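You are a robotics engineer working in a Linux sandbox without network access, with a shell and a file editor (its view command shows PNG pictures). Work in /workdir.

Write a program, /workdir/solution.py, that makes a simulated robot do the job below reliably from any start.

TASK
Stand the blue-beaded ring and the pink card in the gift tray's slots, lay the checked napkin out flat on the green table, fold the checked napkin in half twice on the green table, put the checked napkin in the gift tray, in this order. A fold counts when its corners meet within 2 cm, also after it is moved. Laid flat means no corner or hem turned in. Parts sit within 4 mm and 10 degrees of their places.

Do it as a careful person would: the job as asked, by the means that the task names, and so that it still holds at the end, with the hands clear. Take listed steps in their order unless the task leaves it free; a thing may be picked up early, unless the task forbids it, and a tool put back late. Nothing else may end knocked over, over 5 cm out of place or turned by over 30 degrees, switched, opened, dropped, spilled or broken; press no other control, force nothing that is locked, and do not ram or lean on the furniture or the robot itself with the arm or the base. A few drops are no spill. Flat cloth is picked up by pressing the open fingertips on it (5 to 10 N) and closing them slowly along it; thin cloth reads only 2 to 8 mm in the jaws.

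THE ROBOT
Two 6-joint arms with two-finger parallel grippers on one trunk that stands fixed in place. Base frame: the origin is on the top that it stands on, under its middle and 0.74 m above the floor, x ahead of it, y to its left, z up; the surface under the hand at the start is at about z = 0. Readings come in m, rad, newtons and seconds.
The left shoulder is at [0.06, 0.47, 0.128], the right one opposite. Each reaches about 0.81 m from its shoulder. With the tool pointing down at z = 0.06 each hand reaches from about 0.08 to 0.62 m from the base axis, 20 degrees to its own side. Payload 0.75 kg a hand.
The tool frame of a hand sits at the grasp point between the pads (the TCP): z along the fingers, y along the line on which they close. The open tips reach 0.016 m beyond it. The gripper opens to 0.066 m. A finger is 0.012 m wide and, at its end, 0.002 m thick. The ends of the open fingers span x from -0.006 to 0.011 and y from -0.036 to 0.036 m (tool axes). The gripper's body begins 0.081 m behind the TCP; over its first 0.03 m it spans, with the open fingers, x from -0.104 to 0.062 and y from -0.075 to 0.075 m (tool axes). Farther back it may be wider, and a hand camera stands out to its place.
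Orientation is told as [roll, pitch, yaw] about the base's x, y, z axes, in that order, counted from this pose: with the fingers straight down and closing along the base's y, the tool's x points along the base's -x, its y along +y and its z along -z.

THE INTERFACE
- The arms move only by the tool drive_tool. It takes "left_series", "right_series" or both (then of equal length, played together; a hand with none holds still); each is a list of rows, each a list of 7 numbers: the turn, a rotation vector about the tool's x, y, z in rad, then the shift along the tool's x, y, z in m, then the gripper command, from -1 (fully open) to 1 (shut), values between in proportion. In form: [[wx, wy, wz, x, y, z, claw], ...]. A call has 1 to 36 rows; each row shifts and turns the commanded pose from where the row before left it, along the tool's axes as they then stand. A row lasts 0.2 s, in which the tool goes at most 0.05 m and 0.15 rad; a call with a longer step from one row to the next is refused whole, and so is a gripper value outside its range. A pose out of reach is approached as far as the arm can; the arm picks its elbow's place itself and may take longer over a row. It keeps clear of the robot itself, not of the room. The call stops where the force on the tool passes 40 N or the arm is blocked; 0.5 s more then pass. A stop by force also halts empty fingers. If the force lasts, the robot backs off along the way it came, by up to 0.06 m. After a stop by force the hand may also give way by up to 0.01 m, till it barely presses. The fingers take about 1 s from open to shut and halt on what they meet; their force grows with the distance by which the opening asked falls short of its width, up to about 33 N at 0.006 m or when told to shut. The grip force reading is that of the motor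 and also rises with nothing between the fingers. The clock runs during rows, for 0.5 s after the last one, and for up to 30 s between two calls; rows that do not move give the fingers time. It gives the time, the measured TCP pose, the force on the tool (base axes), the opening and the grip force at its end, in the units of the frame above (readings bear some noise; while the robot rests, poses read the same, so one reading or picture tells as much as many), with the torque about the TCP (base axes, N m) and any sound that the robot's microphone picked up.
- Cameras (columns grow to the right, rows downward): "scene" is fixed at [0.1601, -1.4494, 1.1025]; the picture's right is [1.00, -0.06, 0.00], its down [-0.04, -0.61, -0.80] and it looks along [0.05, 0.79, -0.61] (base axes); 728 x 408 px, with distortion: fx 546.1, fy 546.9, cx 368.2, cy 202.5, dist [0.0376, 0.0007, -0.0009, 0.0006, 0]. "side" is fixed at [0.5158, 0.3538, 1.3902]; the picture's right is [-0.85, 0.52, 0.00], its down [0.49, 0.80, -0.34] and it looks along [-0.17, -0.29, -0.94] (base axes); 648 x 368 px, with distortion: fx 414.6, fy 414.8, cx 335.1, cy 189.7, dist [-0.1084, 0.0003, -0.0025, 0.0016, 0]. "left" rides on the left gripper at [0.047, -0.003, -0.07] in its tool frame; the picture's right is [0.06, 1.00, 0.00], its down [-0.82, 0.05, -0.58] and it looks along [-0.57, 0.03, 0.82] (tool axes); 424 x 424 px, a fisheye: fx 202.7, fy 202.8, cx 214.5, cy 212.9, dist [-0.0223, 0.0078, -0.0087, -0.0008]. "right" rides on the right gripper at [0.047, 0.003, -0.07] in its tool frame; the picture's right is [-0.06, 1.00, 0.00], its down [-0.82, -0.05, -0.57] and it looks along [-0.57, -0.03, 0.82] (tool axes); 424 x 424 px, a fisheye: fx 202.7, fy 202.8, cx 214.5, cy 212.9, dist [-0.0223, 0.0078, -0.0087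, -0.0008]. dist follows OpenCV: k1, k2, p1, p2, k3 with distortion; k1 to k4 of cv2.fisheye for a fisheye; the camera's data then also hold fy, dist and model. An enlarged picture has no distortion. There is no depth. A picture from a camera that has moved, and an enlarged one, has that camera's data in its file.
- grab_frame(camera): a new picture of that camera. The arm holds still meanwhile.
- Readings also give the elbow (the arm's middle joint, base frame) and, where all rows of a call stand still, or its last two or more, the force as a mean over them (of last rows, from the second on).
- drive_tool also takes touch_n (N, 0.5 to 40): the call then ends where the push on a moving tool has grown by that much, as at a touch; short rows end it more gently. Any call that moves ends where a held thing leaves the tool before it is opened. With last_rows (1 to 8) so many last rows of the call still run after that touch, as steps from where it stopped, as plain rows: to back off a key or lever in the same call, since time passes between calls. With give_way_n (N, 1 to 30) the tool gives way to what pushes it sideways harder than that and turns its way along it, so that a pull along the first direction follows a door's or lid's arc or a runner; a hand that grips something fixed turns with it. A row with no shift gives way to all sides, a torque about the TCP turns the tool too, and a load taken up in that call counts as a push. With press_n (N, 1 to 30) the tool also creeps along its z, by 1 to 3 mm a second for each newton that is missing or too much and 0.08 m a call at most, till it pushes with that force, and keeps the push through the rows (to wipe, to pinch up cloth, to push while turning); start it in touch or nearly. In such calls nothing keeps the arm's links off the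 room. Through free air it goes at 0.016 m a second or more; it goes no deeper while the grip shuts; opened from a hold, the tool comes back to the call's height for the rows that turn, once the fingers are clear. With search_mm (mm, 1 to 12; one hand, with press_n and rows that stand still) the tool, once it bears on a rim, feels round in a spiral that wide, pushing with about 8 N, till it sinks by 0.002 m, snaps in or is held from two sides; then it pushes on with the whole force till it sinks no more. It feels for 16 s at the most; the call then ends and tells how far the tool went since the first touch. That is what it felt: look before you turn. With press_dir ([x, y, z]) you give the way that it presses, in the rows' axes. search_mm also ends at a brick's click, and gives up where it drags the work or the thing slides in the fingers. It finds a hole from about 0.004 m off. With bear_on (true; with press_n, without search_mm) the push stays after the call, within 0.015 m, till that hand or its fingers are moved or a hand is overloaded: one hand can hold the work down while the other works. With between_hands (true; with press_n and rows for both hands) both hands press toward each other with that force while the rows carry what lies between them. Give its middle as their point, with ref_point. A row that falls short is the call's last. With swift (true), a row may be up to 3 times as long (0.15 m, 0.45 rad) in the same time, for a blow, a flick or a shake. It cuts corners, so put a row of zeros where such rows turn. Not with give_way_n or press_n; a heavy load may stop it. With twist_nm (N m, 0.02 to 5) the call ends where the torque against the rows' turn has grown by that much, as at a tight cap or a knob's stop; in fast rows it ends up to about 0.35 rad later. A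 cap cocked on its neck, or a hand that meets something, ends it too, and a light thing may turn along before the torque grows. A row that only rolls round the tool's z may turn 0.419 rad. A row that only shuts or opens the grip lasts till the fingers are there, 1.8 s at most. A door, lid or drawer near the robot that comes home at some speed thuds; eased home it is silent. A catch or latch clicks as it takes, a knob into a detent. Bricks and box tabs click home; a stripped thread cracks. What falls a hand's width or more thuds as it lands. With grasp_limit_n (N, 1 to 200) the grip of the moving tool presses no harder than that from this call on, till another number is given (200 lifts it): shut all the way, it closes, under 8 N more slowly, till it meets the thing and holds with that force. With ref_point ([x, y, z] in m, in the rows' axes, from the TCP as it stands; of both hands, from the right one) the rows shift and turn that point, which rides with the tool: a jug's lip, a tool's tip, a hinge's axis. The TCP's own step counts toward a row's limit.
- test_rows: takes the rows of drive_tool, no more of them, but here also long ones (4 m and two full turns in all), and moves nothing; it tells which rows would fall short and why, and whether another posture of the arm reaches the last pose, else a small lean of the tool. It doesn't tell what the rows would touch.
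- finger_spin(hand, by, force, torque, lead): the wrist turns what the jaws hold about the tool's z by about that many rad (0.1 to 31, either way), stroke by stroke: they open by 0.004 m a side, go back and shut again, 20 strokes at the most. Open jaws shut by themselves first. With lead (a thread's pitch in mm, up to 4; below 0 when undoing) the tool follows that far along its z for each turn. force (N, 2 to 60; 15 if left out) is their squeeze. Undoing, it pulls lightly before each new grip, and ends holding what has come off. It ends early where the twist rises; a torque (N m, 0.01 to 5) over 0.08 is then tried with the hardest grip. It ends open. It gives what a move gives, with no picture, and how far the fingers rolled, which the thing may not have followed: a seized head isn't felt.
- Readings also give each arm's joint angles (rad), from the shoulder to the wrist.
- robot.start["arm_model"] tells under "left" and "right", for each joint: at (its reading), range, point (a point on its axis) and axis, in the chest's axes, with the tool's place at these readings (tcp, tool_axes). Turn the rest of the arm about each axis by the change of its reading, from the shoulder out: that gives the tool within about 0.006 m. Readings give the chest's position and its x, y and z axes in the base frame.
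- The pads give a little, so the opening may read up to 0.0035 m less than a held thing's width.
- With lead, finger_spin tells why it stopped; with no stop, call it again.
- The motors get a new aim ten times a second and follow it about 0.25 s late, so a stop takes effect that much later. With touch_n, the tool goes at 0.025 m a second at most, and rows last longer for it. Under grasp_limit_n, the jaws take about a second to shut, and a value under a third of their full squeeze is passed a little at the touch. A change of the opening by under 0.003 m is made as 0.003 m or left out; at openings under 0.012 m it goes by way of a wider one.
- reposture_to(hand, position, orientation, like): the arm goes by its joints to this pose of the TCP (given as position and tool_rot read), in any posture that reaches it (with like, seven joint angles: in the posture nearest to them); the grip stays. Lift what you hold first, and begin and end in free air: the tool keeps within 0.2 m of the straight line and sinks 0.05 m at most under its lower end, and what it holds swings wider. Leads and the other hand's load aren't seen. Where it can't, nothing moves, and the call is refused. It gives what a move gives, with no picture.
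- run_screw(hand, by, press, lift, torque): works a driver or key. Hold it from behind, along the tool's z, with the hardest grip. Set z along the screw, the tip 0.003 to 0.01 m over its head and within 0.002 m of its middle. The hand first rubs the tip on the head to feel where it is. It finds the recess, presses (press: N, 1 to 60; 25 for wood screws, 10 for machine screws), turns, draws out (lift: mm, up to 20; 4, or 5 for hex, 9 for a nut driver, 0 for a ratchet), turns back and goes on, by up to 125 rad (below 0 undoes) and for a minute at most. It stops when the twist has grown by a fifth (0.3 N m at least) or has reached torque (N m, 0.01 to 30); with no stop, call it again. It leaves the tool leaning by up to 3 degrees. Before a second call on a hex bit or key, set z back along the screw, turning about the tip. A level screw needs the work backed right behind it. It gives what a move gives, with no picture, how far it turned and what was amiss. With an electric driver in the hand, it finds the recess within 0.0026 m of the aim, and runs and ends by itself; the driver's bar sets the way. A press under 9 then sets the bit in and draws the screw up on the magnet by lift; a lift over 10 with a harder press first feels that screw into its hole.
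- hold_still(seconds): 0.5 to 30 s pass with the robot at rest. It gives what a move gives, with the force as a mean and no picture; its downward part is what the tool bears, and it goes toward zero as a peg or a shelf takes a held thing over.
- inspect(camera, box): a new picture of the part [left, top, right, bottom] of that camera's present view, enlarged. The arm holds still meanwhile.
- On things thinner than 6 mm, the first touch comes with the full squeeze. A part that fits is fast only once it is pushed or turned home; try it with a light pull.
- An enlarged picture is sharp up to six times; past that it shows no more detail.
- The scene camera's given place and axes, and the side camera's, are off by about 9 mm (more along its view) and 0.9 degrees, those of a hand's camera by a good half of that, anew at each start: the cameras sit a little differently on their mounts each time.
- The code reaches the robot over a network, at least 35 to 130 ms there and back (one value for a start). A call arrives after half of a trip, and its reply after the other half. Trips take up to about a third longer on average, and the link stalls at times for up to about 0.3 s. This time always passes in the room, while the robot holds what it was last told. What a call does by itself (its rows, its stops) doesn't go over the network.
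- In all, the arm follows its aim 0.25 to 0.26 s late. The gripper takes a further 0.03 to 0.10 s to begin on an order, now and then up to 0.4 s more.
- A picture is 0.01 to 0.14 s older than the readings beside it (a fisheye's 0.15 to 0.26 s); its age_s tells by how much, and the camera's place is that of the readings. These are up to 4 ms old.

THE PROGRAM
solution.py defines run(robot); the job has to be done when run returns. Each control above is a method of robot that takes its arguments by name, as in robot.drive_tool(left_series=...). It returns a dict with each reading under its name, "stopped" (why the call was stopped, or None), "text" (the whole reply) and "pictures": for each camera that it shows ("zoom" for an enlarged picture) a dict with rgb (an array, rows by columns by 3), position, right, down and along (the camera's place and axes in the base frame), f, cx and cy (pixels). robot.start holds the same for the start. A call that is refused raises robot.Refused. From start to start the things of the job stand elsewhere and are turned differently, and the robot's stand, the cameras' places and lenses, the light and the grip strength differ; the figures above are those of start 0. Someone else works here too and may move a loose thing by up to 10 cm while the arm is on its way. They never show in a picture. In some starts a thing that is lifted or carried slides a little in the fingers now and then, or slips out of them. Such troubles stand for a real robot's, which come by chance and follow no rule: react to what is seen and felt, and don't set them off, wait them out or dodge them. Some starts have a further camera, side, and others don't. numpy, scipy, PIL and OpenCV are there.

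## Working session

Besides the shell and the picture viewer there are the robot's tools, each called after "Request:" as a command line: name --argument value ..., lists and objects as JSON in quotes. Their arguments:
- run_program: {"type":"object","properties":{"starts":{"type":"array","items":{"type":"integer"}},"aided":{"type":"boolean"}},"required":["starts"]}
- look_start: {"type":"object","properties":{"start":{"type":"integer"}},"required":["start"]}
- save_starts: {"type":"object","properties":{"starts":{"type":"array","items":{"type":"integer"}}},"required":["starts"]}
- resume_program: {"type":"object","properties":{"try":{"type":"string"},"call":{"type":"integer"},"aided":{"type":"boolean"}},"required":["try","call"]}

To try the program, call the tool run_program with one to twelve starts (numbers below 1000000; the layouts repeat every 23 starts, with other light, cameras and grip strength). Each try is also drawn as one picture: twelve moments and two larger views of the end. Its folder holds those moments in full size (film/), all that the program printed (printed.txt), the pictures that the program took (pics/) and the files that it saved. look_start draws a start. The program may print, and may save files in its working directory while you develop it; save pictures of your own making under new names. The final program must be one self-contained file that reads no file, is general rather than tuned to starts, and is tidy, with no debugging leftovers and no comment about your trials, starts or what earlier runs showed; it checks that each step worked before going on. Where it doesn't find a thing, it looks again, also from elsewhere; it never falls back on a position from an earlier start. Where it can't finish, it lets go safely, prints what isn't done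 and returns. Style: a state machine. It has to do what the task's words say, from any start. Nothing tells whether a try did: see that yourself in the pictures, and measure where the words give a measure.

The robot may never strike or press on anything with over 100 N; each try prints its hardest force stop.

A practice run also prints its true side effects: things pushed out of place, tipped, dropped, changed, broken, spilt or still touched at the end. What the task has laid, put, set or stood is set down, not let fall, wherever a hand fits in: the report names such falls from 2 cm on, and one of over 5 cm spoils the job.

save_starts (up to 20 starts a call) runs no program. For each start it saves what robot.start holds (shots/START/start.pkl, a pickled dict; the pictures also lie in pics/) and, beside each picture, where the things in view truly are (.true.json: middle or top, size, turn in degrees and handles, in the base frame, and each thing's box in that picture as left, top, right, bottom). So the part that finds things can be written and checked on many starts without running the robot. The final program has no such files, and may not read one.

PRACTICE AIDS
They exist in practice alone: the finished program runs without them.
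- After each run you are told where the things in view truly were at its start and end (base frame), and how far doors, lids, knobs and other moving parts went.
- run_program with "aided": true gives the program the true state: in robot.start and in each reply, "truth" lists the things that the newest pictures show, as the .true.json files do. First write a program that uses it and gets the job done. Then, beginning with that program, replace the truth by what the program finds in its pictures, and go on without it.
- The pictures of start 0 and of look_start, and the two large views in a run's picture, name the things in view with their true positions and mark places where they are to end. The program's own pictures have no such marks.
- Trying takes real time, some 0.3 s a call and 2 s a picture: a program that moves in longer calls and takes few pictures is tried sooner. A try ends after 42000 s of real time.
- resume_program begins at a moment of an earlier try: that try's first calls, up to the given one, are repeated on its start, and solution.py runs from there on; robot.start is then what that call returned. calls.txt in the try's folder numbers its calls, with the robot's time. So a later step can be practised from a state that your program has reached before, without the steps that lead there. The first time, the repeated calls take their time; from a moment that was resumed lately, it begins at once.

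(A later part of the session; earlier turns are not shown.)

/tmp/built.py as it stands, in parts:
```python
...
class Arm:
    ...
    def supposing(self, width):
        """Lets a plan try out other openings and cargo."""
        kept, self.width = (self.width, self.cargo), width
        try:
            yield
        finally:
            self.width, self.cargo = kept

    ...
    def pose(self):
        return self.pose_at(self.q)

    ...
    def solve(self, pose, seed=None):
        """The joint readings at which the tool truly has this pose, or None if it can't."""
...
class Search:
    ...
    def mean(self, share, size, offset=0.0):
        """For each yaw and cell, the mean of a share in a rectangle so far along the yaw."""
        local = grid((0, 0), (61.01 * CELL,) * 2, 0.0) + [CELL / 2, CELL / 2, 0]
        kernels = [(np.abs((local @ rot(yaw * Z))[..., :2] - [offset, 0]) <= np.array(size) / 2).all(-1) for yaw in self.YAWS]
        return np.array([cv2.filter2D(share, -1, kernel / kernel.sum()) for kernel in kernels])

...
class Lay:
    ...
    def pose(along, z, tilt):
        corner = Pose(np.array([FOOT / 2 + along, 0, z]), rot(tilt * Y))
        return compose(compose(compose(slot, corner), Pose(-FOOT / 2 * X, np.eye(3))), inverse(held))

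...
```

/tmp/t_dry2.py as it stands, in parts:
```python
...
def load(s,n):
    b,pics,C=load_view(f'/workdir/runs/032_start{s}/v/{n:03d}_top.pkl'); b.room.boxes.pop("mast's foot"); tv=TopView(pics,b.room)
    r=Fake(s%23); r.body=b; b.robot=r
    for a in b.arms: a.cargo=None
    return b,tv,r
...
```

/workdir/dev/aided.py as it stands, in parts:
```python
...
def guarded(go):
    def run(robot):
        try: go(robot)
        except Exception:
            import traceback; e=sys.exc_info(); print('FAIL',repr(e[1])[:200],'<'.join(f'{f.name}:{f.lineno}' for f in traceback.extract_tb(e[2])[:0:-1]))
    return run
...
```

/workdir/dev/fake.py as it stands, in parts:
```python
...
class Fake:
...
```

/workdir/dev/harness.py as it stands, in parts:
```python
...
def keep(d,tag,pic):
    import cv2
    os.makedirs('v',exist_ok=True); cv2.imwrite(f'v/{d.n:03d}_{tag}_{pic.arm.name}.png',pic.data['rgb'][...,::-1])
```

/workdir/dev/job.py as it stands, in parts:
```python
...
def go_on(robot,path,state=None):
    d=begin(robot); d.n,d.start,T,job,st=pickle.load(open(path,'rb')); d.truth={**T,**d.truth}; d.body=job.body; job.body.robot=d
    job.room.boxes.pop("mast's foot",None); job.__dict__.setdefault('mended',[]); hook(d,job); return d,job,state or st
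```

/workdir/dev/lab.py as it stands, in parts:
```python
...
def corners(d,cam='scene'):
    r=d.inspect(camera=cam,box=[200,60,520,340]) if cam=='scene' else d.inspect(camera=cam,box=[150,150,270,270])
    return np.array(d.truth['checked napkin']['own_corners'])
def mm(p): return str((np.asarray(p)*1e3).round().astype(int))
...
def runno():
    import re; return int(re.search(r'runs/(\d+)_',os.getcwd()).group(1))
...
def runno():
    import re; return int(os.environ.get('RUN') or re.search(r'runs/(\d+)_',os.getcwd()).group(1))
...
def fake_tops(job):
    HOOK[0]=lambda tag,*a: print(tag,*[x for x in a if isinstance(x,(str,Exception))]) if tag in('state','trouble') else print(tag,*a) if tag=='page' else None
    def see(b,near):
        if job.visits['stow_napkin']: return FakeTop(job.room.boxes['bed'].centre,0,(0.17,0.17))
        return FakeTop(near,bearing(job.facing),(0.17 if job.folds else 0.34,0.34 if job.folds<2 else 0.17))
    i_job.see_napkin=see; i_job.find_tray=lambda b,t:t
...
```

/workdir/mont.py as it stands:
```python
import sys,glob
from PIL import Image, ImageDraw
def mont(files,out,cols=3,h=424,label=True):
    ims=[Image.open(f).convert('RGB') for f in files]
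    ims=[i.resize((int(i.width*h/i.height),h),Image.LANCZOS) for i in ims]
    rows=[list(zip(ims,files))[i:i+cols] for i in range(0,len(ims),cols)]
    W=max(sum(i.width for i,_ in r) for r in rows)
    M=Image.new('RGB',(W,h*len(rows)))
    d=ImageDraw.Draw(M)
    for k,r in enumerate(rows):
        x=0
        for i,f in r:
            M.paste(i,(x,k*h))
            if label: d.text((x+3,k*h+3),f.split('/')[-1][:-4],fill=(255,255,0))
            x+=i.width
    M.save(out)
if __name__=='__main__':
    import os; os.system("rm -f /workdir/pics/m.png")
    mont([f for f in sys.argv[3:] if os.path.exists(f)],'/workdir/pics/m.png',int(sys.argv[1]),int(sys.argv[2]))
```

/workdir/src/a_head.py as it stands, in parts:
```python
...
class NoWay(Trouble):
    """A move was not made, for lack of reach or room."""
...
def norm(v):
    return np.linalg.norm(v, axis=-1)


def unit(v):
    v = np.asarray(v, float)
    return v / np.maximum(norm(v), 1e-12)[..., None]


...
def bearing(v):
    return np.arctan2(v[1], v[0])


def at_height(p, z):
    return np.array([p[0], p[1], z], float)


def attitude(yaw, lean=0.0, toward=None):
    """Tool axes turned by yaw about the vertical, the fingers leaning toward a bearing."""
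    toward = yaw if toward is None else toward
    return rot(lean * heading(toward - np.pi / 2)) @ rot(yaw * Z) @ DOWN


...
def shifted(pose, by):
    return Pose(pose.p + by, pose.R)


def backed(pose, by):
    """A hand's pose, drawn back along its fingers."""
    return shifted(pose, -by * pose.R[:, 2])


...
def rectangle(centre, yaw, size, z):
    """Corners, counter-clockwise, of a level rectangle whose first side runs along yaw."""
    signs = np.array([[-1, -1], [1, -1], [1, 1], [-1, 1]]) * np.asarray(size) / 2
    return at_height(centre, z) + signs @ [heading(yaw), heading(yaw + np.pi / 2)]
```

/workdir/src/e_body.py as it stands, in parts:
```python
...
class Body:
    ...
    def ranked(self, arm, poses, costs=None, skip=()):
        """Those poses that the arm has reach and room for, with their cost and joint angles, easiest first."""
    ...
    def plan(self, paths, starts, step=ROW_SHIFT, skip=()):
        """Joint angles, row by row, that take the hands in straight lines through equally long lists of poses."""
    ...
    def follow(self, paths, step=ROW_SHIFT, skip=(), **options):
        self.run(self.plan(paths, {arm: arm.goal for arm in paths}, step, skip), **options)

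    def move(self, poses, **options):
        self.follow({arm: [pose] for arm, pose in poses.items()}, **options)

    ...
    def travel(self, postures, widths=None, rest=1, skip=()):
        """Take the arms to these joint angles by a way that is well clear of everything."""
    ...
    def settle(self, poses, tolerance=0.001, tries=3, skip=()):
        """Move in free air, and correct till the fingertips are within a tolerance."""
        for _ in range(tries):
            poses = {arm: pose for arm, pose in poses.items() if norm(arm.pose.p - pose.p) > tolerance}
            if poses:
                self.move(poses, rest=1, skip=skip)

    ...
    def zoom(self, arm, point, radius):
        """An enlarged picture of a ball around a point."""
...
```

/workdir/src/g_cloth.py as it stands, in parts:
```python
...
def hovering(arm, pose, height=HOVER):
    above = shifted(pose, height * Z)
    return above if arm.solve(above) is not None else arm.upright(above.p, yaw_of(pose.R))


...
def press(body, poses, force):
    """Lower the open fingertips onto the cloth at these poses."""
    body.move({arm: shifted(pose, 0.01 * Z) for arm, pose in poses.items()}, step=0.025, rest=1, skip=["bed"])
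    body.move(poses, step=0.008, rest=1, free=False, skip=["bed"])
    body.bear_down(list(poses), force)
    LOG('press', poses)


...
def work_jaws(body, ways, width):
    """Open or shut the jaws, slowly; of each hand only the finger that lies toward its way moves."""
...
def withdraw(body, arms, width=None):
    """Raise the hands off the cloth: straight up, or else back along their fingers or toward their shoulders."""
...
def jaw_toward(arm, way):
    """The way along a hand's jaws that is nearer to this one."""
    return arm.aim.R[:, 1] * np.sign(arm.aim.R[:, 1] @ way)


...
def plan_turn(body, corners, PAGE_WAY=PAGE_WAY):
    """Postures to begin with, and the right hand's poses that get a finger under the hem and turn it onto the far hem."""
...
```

```bash
cd /workdir; cat > dev/page.py <<'E'
"""dev: second fold from a resumed moment"""
from lays import *
from lab import runno, mm, fake_tops
P4=[(0.045,0.038,1.05),(0.082,0.072,0.6),(0.128,0.118,0.2),(0.18,0.139,-0.15),(0.257,0.113,-0.45),(0.29,0.055,-0.6),(0.304,0.022,-0.7),(0.309,0.014,-0.75)]
def plough(body,start,end,lean,width=0.04):
    right=body.right; way=unit(end-start)
    with right.supposing(width):
        picks=body.ranked(right,[Pose(at_height(start,0.009),rot(-lean*np.cross(Z,way))@attitude(bearing(way)+t)) for t in(0,np.pi)])
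        for pick in picks:
            try: body.plan({right:[Pose(at_height(end,0.009),pick.pose.R)]},{right:pick.q},skip=['arms']); break
            except NoWay: continue
        else: raise NoWay('plough')
    body.travel({right:right.solve(hovering(right,pick.pose,0.06),pick.q)},widths={right:width}); press(body,{right:pick.pose},3); z=right.pose.p[2]
    right.push=np.zeros(3); body.settle({right:shifted(pick.pose,(z-0.009+V.get('hover',0.002))*Z)},0.001,2); print('  stroke from',mm(right.pose.p),'touch %.4f'%z)
    for t in(0.55,1.0):
        body.move({right:Pose(at_height(start+t*(end-start),right.aim.p[2]),pick.pose.R)},step=0.012,free=False); snap(body,'stroke',(start+end)/2)
    withdraw(body,[right])
def snap(body,tag,p):
    if type(body.robot._r).__name__!='Fake': keep(body.robot,tag,body.zoom(body.left,at_height(p,0.01),0.13)); print('  ',body.robot.n,tag,mm(body.right.pose.p),ntr(body.robot)[1])
def page(body,corners):
    right=body.right; postures,entry,arc=plan_turn(body,corners,globals()[V['way']]); mid=(corners[1]+corners[2])/2*0.8+(corners[0]+corners[3])/2*0.2
    arc=[Pose(p.p,rot(-V.get('yaw',0)*k*Z)@p.R) for p,k in zip(arc,(0,0.4,1,1,1,0.7,0.3,0))]
    body.travel(postures,widths={right:OPEN}); way,left=unit(corners[[1,3]]-corners[0])
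    body.move({right:entry[0]},step=0.025,rest=1); body.move({right:entry[1]},step=0.008,rest=1,free=False)
    body.follow({right:entry[2:]},step=0.008,rest=1,free=False); work_jaws(body,{right:jaw_toward(right,Z)},0.0)
    body.follow({right:arc[:6]},step=0.015,rest=1,free=False); snap(body,'mid',mid)
    body.follow({right:arc[6:]},step=0.015,rest=1,free=False); snap(body,'landed',mid); print('   hand',mm([(right.pose.p-corners[1])@u for u in(way,left)]))
    work_jaws(body,{right:jaw_toward(right,Z)},0.02); body.move({right:backed(right.aim,0.06)},step=0.012); snap(body,'free',mid)
    if 'lean' in V: plough(body,corners[1]-0.135*way+0.05*left,corners[2]-0.005*way-0.005*left,V['lean']); snap(body,'done',mid)
    i_job.STATES['inspect_napkin']=State(0,None)
def page_test(path,variants,first):
    def go(robot):
        V.update(variants[runno()-first]); d,job,st=go_on(robot,path); print(V); g_cloth.CLASP_PLACE=V['place']; i_job.fold_second=page; Job.finish=lambda s:None
        if type(robot).__name__=='Fake':
            robot.body=job.body; sys.stdout=sys.__stdout__; fake_tops(job); i_job.half_at_edge=lambda top,m,w: rectangle(m,bearing(w),(0.34,0.17),0.0); i_job.TopView=lambda *a:None
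        i_job.overhang=lambda r,c:(None,OVERHANG); job.visits['second_fold']=19; job.run('second_fold')
    return guarded(go)
E
cat > solution.py <<'E'
import sys; sys.path[:0]=['/workdir/dev','/workdir/src']
from page import *
run=page_test('/workdir/runs/099_start95/c120.pkl',[
{'way':'P0','place':0.074,'lean':0.0},
{'way':'P0','place':0.074,'lean':0.7},
{'way':'P4','place':0.074},
{'way':'P2','place':0.092},
],104)
E
cat > /tmp/dryp.py <<'E'
import sys,os; sys.path[:0]=['/workdir/dev','/workdir']; os.makedirs('/tmp/dry',exist_ok=True); os.chdir('/tmp/dry')
from fake import Fake
import solution
r=Fake(int(sys.argv[1])%23); solution.run(r); print('t',r.t)
E
for r in 104 105 106 107; do RUN=$r python /tmp/dryp.py 95 2>&1 | tail -8; done
```

```text
state second_fold
page 0.1 1 0.1 0.029
   hand [-31  74]
  stroke from [ 101 -164   12] touch 0.0093
t 39.60000000000001
state second_fold
page 0.1 1 0.1 0.029
   hand [-31  74]
  stroke from [ 101 -164   11] touch 0.0092
t 40.80000000000001
state second_fold
page 0.1 1 0.1 0.029
   hand [-31  74]
t 26.200000000000003
state second_fold
page 0.1 1 0.1 0.0329
   hand [-31  92]
t 26.8
```

Request:
resume_program --try "099_start95" --call 120 --aided true

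```text
start 95: the program ran to its end; ended at 287 s after 27 calls; force stops 0; side effects: none; picture: runs/104_start95/film.png
truly, at the start (base frame, m): blue-beaded ring middle [0.13, 0.253, 0.038], turned 119.0 degrees; pink card middle [0.211, 0.435, 0.038], turned -80.0 degrees; checked napkin middle [0.406, 0.308, 0.025], its own corners [[0.299, 0.316, 0.018], [0.372, 0.226, 0.001], [0.402, 0.239, 0.015], [0.446, 0.439, 0.005]], 20% lying open; green table top [0.33, 0.005, 0.0], turned -90.0 degrees; gift tray top [0.305, -0.33, 0.005], turned -90.0 degrees; gift tray middle [0.33, -0.33, 0.016], turned -90.0 degrees; ring block middle [0.21, 0.275, 0.015], turned -90.0 degrees; card stand middle [0.212, 0.435, 0.013], turned -80.0 degrees; fretwork pane middle [0.142, -0.7, 0.053], turned 0.0 degrees; fretwork pane middle [0.142, -0.75, 0.053], turned 0.0 degrees; pink votive middle [0.28, -0.85, 0.03], turned -90.0 degrees; pane block middle [0.142, -0.775, 0.013], turned -90.0 degrees; fretwork pane middle [0.142, -0.8, 0.053], turned 0.0 degrees
truly, at the end (base frame, m): blue-beaded ring middle [0.13, 0.253, 0.038], turned 119.0 degrees; pink card middle [0.211, 0.435, 0.038], turned -80.0 degrees; checked napkin middle [0.146, -0.117, 0.003], its own corners [[0.238, -0.18, 0.006], [0.242, -0.182, 0.006], [0.243, -0.181, 0.003], [0.242, -0.179, 0.001]], 27% lying open; green table top [0.33, 0.005, 0.0], turned -90.0 degrees; gift tray top [0.305, -0.33, 0.005], turned -90.0 degrees; ring block middle [0.21, 0.275, 0.015], turned -90.0 degrees; gift tray middle [0.33, -0.33, 0.016], turned -90.0 degrees
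```

Request:
resume_program --try "099_start95" --call 120 --aided true

```text
start 95: the program ran to its end; ended at 289 s after 27 calls; force stops 0; side effects: none; picture: runs/105_start95/film.png
truly, at the start (base frame, m): blue-beaded ring middle [0.13, 0.253, 0.038], turned 119.0 degrees; pink card middle [0.211, 0.435, 0.038], turned -80.0 degrees; checked napkin middle [0.406, 0.308, 0.025], its own corners [[0.299, 0.316, 0.018], [0.372, 0.226, 0.001], [0.402, 0.239, 0.015], [0.446, 0.439, 0.005]], 20% lying open; green table top [0.33, 0.005, 0.0], turned -90.0 degrees; gift tray top [0.305, -0.33, 0.005], turned -90.0 degrees; gift tray middle [0.33, -0.33, 0.016], turned -90.0 degrees; ring block middle [0.21, 0.275, 0.015], turned -90.0 degrees; card stand middle [0.212, 0.435, 0.013], turned -80.0 degrees; fretwork pane middle [0.142, -0.7, 0.053], turned 0.0 degrees; fretwork pane middle [0.142, -0.75, 0.053], turned 0.0 degrees; pink votive middle [0.28, -0.85, 0.03], turned -90.0 degrees; pane block middle [0.142, -0.775, 0.013], turned -90.0 degrees; fretwork pane middle [0.142, -0.8, 0.053], turned 0.0 degrees
truly, at the end (base frame, m): blue-beaded ring middle [0.13, 0.253, 0.038], turned 119.0 degrees; pink card middle [0.211, 0.435, 0.038], turned -80.0 degrees; checked napkin middle [0.145, -0.117, 0.003], its own corners [[0.238, -0.179, 0.006], [0.241, -0.181, 0.006], [0.244, -0.18, 0.003], [0.243, -0.178, 0.001]], 27% lying open; green table top [0.33, 0.005, 0.0], turned -90.0 degrees; gift tray top [0.305, -0.33, 0.005], turned -90.0 degrees; ring block middle [0.21, 0.275, 0.015], turned -90.0 degrees; gift tray middle [0.33, -0.33, 0.016], turned -90.0 degrees
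```

Request:
resume_program --try "099_start95" --call 120 --aided true

```text
start 95: the program ran to its end; ended at 272 s after 15 calls; force stops 0; side effects: none; picture: runs/106_start95/film.png
truly, at the start (base frame, m): blue-beaded ring middle [0.13, 0.253, 0.038], turned 119.0 degrees; pink card middle [0.211, 0.435, 0.038], turned -80.0 degrees; checked napkin middle [0.406, 0.308, 0.025], its own corners [[0.299, 0.316, 0.018], [0.372, 0.226, 0.001], [0.402, 0.239, 0.015], [0.446, 0.439, 0.005]], 20% lying open; green table top [0.33, 0.005, 0.0], turned -90.0 degrees; gift tray top [0.305, -0.33, 0.005], turned -90.0 degrees; gift tray middle [0.33, -0.33, 0.016], turned -90.0 degrees; ring block middle [0.21, 0.275, 0.015], turned -90.0 degrees; card stand middle [0.212, 0.435, 0.013], turned -80.0 degrees; fretwork pane middle [0.142, -0.7, 0.053], turned 0.0 degrees; fretwork pane middle [0.142, -0.75, 0.053], turned 0.0 degrees; pink votive middle [0.28, -0.85, 0.03], turned -90.0 degrees; pane block middle [0.142, -0.775, 0.013], turned -90.0 degrees; fretwork pane middle [0.142, -0.8, 0.053], turned 0.0 degrees
truly, at the end (base frame, m): blue-beaded ring middle [0.13, 0.253, 0.038], turned 119.0 degrees; pink card middle [0.211, 0.435, 0.038], turned -80.0 degrees; checked napkin middle [0.146, -0.117, 0.002], its own corners [[0.239, -0.18, 0.006], [0.245, -0.18, 0.006], [0.242, -0.181, 0.002], [0.241, -0.179, 0.001]], 26% lying open; green table top [0.33, 0.005, 0.0], turned -90.0 degrees; gift tray top [0.305, -0.33, 0.005], turned -90.0 degrees; gift tray middle [0.33, -0.33, 0.016], turned -90.0 degrees; ring block middle [0.21, 0.275, 0.015], turned -90.0 degrees
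```

Request:
resume_program --try "099_start95" --call 120 --aided true

```text
start 95: the program ran to its end; ended at 272 s after 15 calls; force stops 0; side effects: none; picture: runs/107_start95/film.png
truly, at the start (base frame, m): blue-beaded ring middle [0.13, 0.253, 0.038], turned 119.0 degrees; pink card middle [0.211, 0.435, 0.038], turned -80.0 degrees; checked napkin middle [0.406, 0.308, 0.025], its own corners [[0.299, 0.316, 0.018], [0.372, 0.226, 0.001], [0.402, 0.239, 0.015], [0.446, 0.439, 0.005]], 20% lying open; green table top [0.33, 0.005, 0.0], turned -90.0 degrees; gift tray top [0.305, -0.33, 0.005], turned -90.0 degrees; gift tray middle [0.33, -0.33, 0.016], turned -90.0 degrees; ring block middle [0.21, 0.275, 0.015], turned -90.0 degrees; card stand middle [0.212, 0.435, 0.013], turned -80.0 degrees; fretwork pane middle [0.142, -0.7, 0.053], turned 0.0 degrees; fretwork pane middle [0.142, -0.75, 0.053], turned 0.0 degrees; pink votive middle [0.28, -0.85, 0.03], turned -90.0 degrees; pane block middle [0.142, -0.775, 0.013], turned -90.0 degrees; fretwork pane middle [0.142, -0.8, 0.053], turned 0.0 degrees
truly, at the end (base frame, m): blue-beaded ring middle [0.13, 0.253, 0.038], turned 119.0 degrees; pink card middle [0.211, 0.435, 0.038], turned -80.0 degrees; checked napkin middle [0.146, -0.116, 0.002], its own corners [[0.24, -0.175, 0.006], [0.246, -0.175, 0.007], [0.242, -0.18, 0.003], [0.241, -0.179, 0.001]], 26% lying open; green table top [0.33, 0.005, 0.0], turned -90.0 degrees; gift tray top [0.305, -0.33, 0.005], turned -90.0 degrees; gift tray middle [0.33, -0.33, 0.016], turned -90.0 degrees; ring block middle [0.21, 0.275, 0.015], turned -90.0 degrees
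```

```bash
cd /workdir; for r in 104 105 106 107; do cut -c1-170 runs/${r}_*/out.txt; done; python mont.py 6 300 runs/104_*/v/*_left.png runs/105_*/v/*_left.png runs/106_*/v/*_left.png runs/107_*/v/*_left.png
```

```text
{'way': 'P0', 'place': 0.074, 'lean': 0.0}
120 t243 == second_fold
 123 NAP area 0.0546 dev 11 sides [186 335 162 296] folds edge | open 0.49 top 16 pairs 3 4 [ -95 -252   -1] [ -93 -249   -2] [ 242 -181    3] [ 241 -179    1] cuts [5 4 
  page 0.1 1 0.1 0.0196
   130 mid [ 163 -129   49] open 0.28 top 69 pairs 3 12 [ 178 -187   68] [ 187 -191   62] [ 242 -181    3] [ 241 -179    1]
   132 landed [ 210 -119   13] open 0.26 top 27 worst 22 [ 238 -174   22] [ 239 -180   19] [ 243 -181    3] [ 242 -179    1]
   hand [-28  71]
   135 free [ 242 -118   62] open 0.27 top 15 worst 6 [ 239 -180    6] [ 242 -182    6] [ 243 -181    3] [ 242 -179    1]
  stroke from [ 111 -162   10] touch 0.0079
   143 stroke [167 -86  10] open 0.27 top 14 worst 6 [ 238 -180    6] [ 242 -182    6] [ 243 -181    3] [ 242 -179    1]
   145 stroke [212 -24   9] open 0.27 top 14 worst 6 [ 238 -180    6] [ 242 -182    6] [ 243 -181    3] [ 242 -179    1]
   147 done [213 -22  92] open 0.27 top 14 worst 6 [ 238 -180    6] [ 242 -182    6] [ 243 -181    3] [ 242 -179    1]
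{'way': 'P0', 'place': 0.074, 'lean': 0.7}
120 t243 == second_fold
 123 NAP area 0.0548 dev 11 sides [187 336 162 296] folds edge | open 0.49 top 16 pairs 3 4 [ -95 -252   -1] [ -93 -249   -2] [ 242 -181    3] [ 241 -179    1] cuts [5 4 
  page 0.1 1 0.1 0.0194
   130 mid [ 162 -130   49] open 0.28 top 72 pairs 3 29 [ 180 -184   72] [ 242 -181    3] [ 197 -180   49] [ 241 -179    1]
   132 landed [ 208 -119   12] open 0.26 top 49 worst 21 [ 239 -173   21] [ 239 -178   17] [ 244 -180    3] [ 242 -178    1]
   hand [-31  71]
   135 free [ 241 -119   62] open 0.27 top 15 worst 7 [ 238 -178    6] [ 241 -181    6] [ 244 -180    3] [ 243 -178    1]
  stroke from [ 109 -162   13] touch 0.0107
   143 stroke [168 -88  13] open 0.27 top 15 worst 7 [ 238 -179    6] [ 241 -181    6] [ 244 -180    3] [ 243 -178    1]
   145 stroke [213 -25  12] open 0.27 top 15 worst 7 [ 238 -179    6] [ 241 -181    6] [ 244 -180    3] [ 243 -178    1]
   147 done [215 -25  94] open 0.27 top 15 worst 7 [ 238 -179    6] [ 241 -181    6] [ 244 -180    3] [ 243 -178    1]
{'way': 'P4', 'place': 0.074}
120 t243 == second_fold
 123 NAP area 0.0548 dev 10 sides [187 336 163 295] folds edge | open 0.49 top 16 pairs 3 4 [ -95 -252   -1] [ -93 -249   -2] [ 242 -181    3] [ 241 -179    1] cuts [5 5 
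  page 0.1 1 0.1 0.0195
   130 mid [ 190 -123   54] open 0.26 top 70 pairs 3 26 [ 242 -181    3] [ 241 -179    1] [ 224 -172   59] [ 233 -162   37]
   132 landed [ 208 -119   13] open 0.26 top 27 worst 25 [ 238 -173   25] [ 242 -175   12] [ 242 -180    3] [ 241 -179    1]
   hand [-30  71]
   135 free [ 242 -118   62] open 0.26 top 12 worst 6 [ 239 -180    6] [ 245 -180    6] [ 242 -181    2] [ 241 -179    1]
{'way': 'P2', 'place': 0.092}
120 t243 == second_fold
 123 NAP area 0.0549 dev 8 sides [187 335 163 295] folds edge | open 0.49 top 16 pairs 3 4 [ -95 -252   -1] [ -93 -249   -2] [ 242 -181    3] [ 241 -179    1] cuts [5 5 6
  page 0.1 1 0.1 0.0235
   130 mid [ 186 -104   54] open 0.26 top 83 pairs 2 18 [ 191 -181   83] [ 186 -184   66] [ 242 -180    3] [ 241 -179    1]
   132 landed [ 205 -100   12] open 0.26 top 48 worst 15 [ 245 -172   12] [ 243 -168   11] [ 242 -180    3] [ 241 -179    1]
   hand [-29  89]
   135 free [238 -99  62] open 0.26 top 12 worst 9 [ 246 -175    7] [ 240 -175    6] [ 242 -180    3] [ 241 -179    1]
```

View /workdir/pics/m.png

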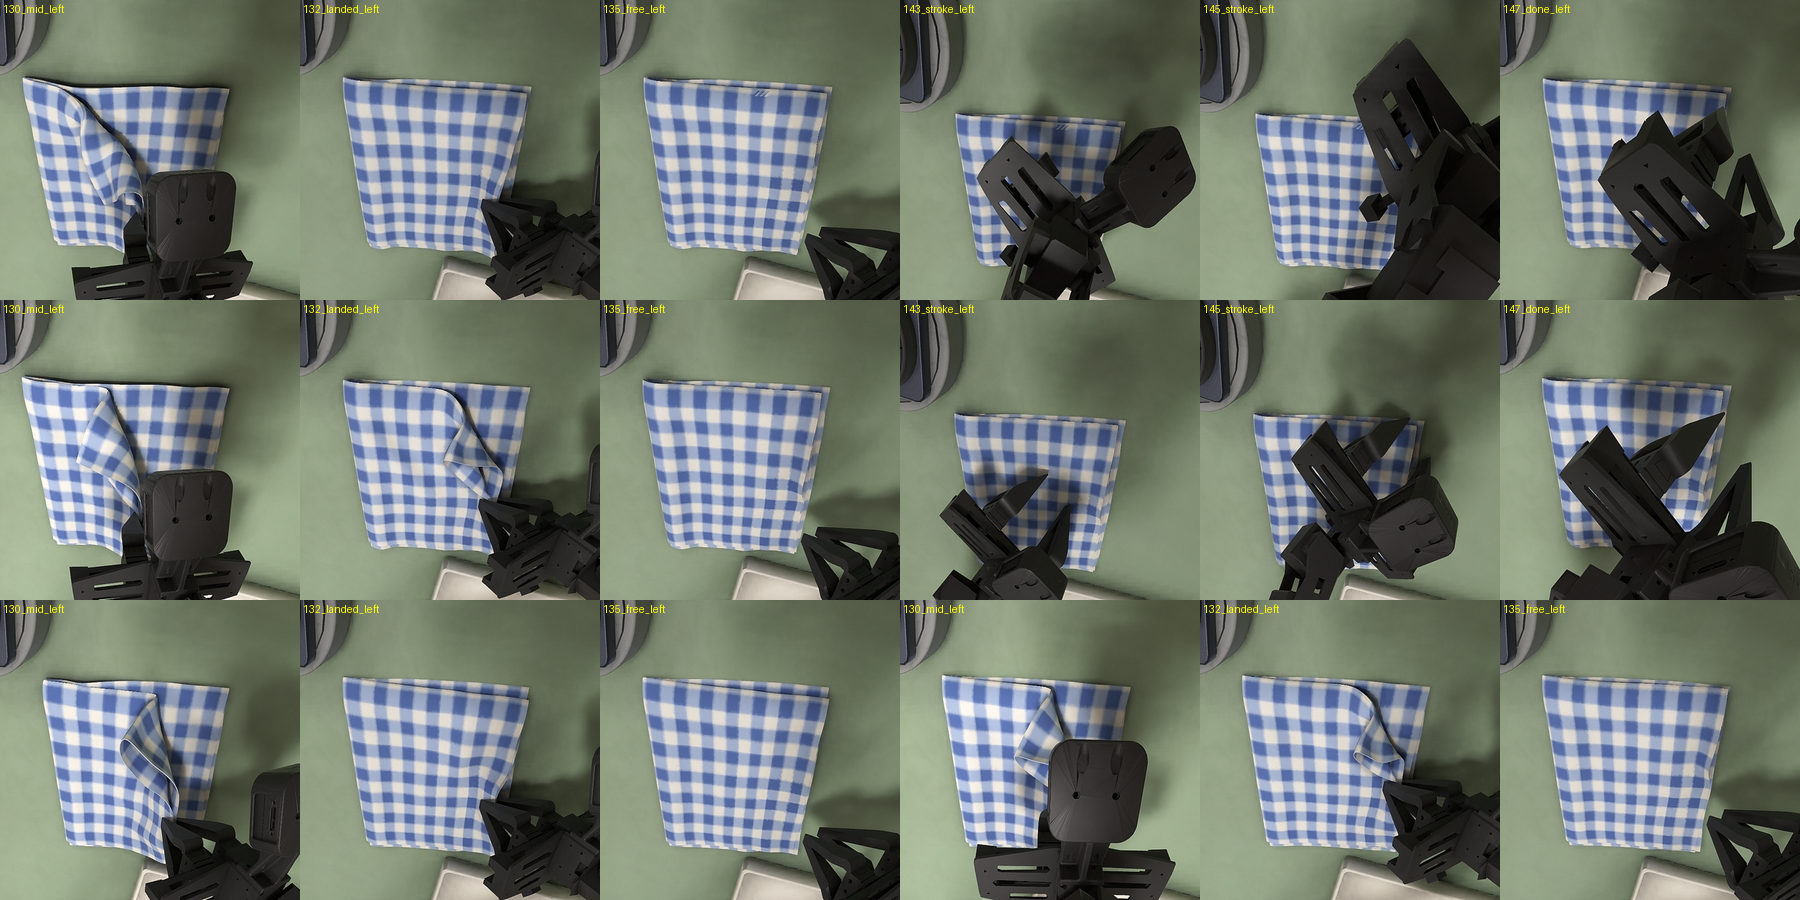

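```bash
cd /workdir; cat > /tmp/half.py <<'E'
import sys; sys.path[:0]=['/workdir/dev','/workdir/src']
from lab import *
for kind,name,f,o,tz,w in pickle.load(open('/tmp/idx.pkl','rb')):
    if kind!='half' or int(name[:3])<86: continue
    b,P,C=pickle.load(open(f,'rb'))
    D=norm(C[:,None]-C); i=np.argsort(D[0]); A,B=C[i[:2]],C[i[2:]]
    along=unit(at_height(B.mean(0)-A.mean(0),0)); 
    if along@(X+Y)<0: A,B,along=B,A,-along
    if abs(along[1])<0.95: continue
    out=-np.cross(Z,along); s=''
    for Q,sg in((A,-1),(B,1)):
        t,u=Q[np.argsort(-Q[:,2])]; s+=' | out %3.0f end %3.0f z %2.0f'%((t-u)@out*1e3,(t-u)@along*sg*1e3,t[2]*1e3)
    print(name,'top',tz,s)
E
python /tmp/half.py; sed -n 100,146p src/e_body.py; sed -n 160,202p src/e_body.py
```

```text
090/70/281 top 17  | out  14 end  -2 z  1 | out   4 end  -2 z  1
090/70/541 top 18  | out   4 end  -2 z  2 | out   7 end  -8 z 18
090/71/479 top 15  | out  27 end  14 z  1 | out   7 end  -8 z  1
090/72/409 top 15  | out   5 end   3 z  2 | out   7 end  -1 z 11
090/73/278 top 12  | out  -2 end   0 z  1 | out   3 end  -4 z  1
090/74/394 top 16  | out   7 end   3 z  1 | out   7 end  -9 z  1
090/75/400 top 14  | out -22 end -18 z  1 | out  -4 end   5 z  3
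090/78/234 top 16  | out  -6 end   3 z  1 | out   7 end  -1 z  2
090/78/310 top 33  | out  45 end -16 z  1 | out   4 end -32 z  1
090/78/532 top 15  | out  25 end  14 z  1 | out   1 end  -3 z  6
090/80/400 top 18  | out   5 end  -1 z  1 | out   2 end  -8 z 18
090/80/567 top 15  | out   6 end   3 z  3 | out  -3 end  -1 z  1
095/84/124 top 16  | out  -3 end  -3 z  1 | out   6 end  -4 z  3
095/94/192 top 30  | out   9 end   5 z  2 | out  13 end -13 z 16
099/83/177 top 12  | out  -1 end   4 z  1 | out   6 end   0 z 12
099/83/195 top 29  | out  -0 end  -5 z  2 | out   1 end   5 z  6
099/95/103 top 17  | out  -3 end  -1 z  1 | out   2 end   1 z  3
099/98/178 top 16  | out   8 end  -5 z  8 | out   6 end   4 z  3
103/79/135 top 16  | out  -9 end  -4 z  2 | out   6 end  -5 z  1
103/83/186 top 17  | out  -4 end   1 z  6 | out  27 end  27 z  9
103/95/131 top 17  | out  -8 end -26 z  2 | out   3 end  10 z  2
    def play(self, tracks, free=True, **options):
        """Run tracks, each a list of joint angles and openings; a short one waits at its end."""
        series, marks, length = {arm: [] for arm in tracks}, [], max(len(track) for track in tracks.values())
        for i in range(length):
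            steps = {arm: (arm.command, *arm.order(*track[min(i, len(track) - 1)])) for arm, track in tracks.items()}
            parts = max(rows_between(old, new, 0.047, 0.145) for old, new, _ in steps.values())
            marks += [i] * parts
            for arm, (old, new, claw) in steps.items():
                poses = [blend(old, new, k / parts) for k in range(parts + 1)]
                series[arm] += [drive_row(a, b, claw) for a, b in zip(poses, poses[1:])]
        for first in range(0, len(marks), ROWS):
            reply = self.note(self.robot.drive_tool(
                **{arm.name + "_series": rows[first:first + ROWS] for arm, rows in series.items()}, **options))
            if reply["stopped"] or "approached as far as" in reply["text"]:
                for arm in tracks:
                    arm.berth += 0.005 * ("the robot's body" in reply["text"])
                    self.synchronise(arm)
                near_miss = not reply["stopped"] and NEAR_MISS.search(reply["text"])
                if near_miss:
                    done = marks[first + int(near_miss[1]) - 1] + 1
                    rest = {arm: track[done:] or track[-1:] for arm, track in tracks.items()}
                    return self.play(rest, free, **options) if done < length else None
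                for arm in tracks:
                    arm.push = np.zeros(3)
                why = reply["stopped"] or "a row fell short"
                raise Lost(why) if "left the tool" in why else Stopped(why)
        for arm in tracks if free else ():
            arm.learn()

    def plan(self, paths, starts, step=ROW_SHIFT, skip=()):
        """Joint angles, row by row, that take the hands in straight lines through equally long lists of poses."""
        corners = {arm: [arm.pose_at(starts[arm])] + list(path) for arm, path in paths.items()}
        least = min(0.0, self.clearance(starts, skip=skip) - 0.002)
        rows = [starts]
        for k in range(min(map(len, paths.values()))):
            count = max(rows_between(*corner[k:k + 2], step, ROW_TURN) for corner in corners.values())
            for t in np.arange(1, count + 1) / count:
                poses = {arm: blend(*corner[k:k + 2], t) for arm, corner in corners.items()}
                rows.append({arm: arm.solve(pose, rows[-1][arm]) for arm, pose in poses.items()})
                if any(q is None for q in rows[-1].values()) or self.clearance(rows[-1], skip=skip) < least:
                    raise NoWay(f"no way through {[pose.p.round(2).tolist() for pose in poses.values()]}")
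        return {arm: [row[arm] for row in rows[1:]] for arm in paths}

    def run(self, plans, widths=None, rest=0, **options):
        self.play({arm: [(q, (widths or {}).get(arm, arm.width)) for q in plan + plan[-1:] * rest]
                   for arm, plan in plans.items()}, **options)

            count = max(1, int(np.ceil(6 * pace)))
            rows += [{arm: a[arm] + (b[arm] - a[arm]) * (i + 1) / count for arm in a} for i in range(count)]
        return rows

    def detours(self, starts, ends):
        """Lists of postures to pass through, the simplest first."""
        def raised(postures, by, apart):
            found = {arm: arm.solve(arm.upright(pose.p + by * Z + apart * arm.side * Y, yaw_of(pose.R)), q)
                     for arm, q in postures.items() for pose in [arm.pose_at(q)]}
            return {arm: postures[arm] if q is None else q for arm, q in found.items()}

        yield []
        lifts = [(raised(starts, *way), raised(ends, *way)) for way in ((0.06, 0), (0.06, 0.1), (0.15, 0))]
        for first, last in lifts:
            yield from ([first], [last], [first, last])
            for arm in starts if len(starts) > 1 else ():
                yield [first, {**first, arm: last[arm]}, last]
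        aside = {arm: np.r_[arm.parked[:5], (starts[arm][5] + ends[arm][5]) / 2] for arm in starts}
        for (first, _), (_, last) in itertools.product(lifts[1:], repeat=2):
            for arm in starts:
                yield [first, {**first, arm: aside[arm]}, {**last, arm: aside[arm]}, last]
            yield [first, aside, last]
        rng = np.random.default_rng(0)
        for _ in range(60):
            via = {arm: (first[arm] + last[arm]) / 2 + rng.normal(0, 0.35, 6) * [1, 1, 1, 0.5, 1, 1] for arm in starts}
            if all(arm.margin(q) > 0 for arm, q in via.items()):
                yield from ([via], [first, via, last])

    def travel(self, postures, widths=None, rest=1, skip=()):
        """Take the arms to these joint angles by a way that is well clear of everything."""
        starts = {arm: arm.goal for arm in postures}
        at_start, at_end = (self.gaps(stop, skip) - 0.003 for stop in (starts, postures))
        for vias in self.detours(starts, postures):
            rows = self.swing([starts, *vias, postures])
            if all((self.gaps(row, skip) > np.minimum(at_start + 0.003 * i, at_end + 0.003 * (len(rows) - 1 - i))
                    .clip(None, [0.012, 0.015, 0.02, 0.02])).all() for i, row in enumerate(rows)):
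                return self.run({arm: [row[arm] for row in rows] for arm in postures}, widths, rest)
        raise NoWay("no free way for the arms")

    def alone(self, arm, q):
        """Postures for this arm at q, with the other one out of the way."""
        return {arm: q, self.other(arm): self.other(arm).parked}
```

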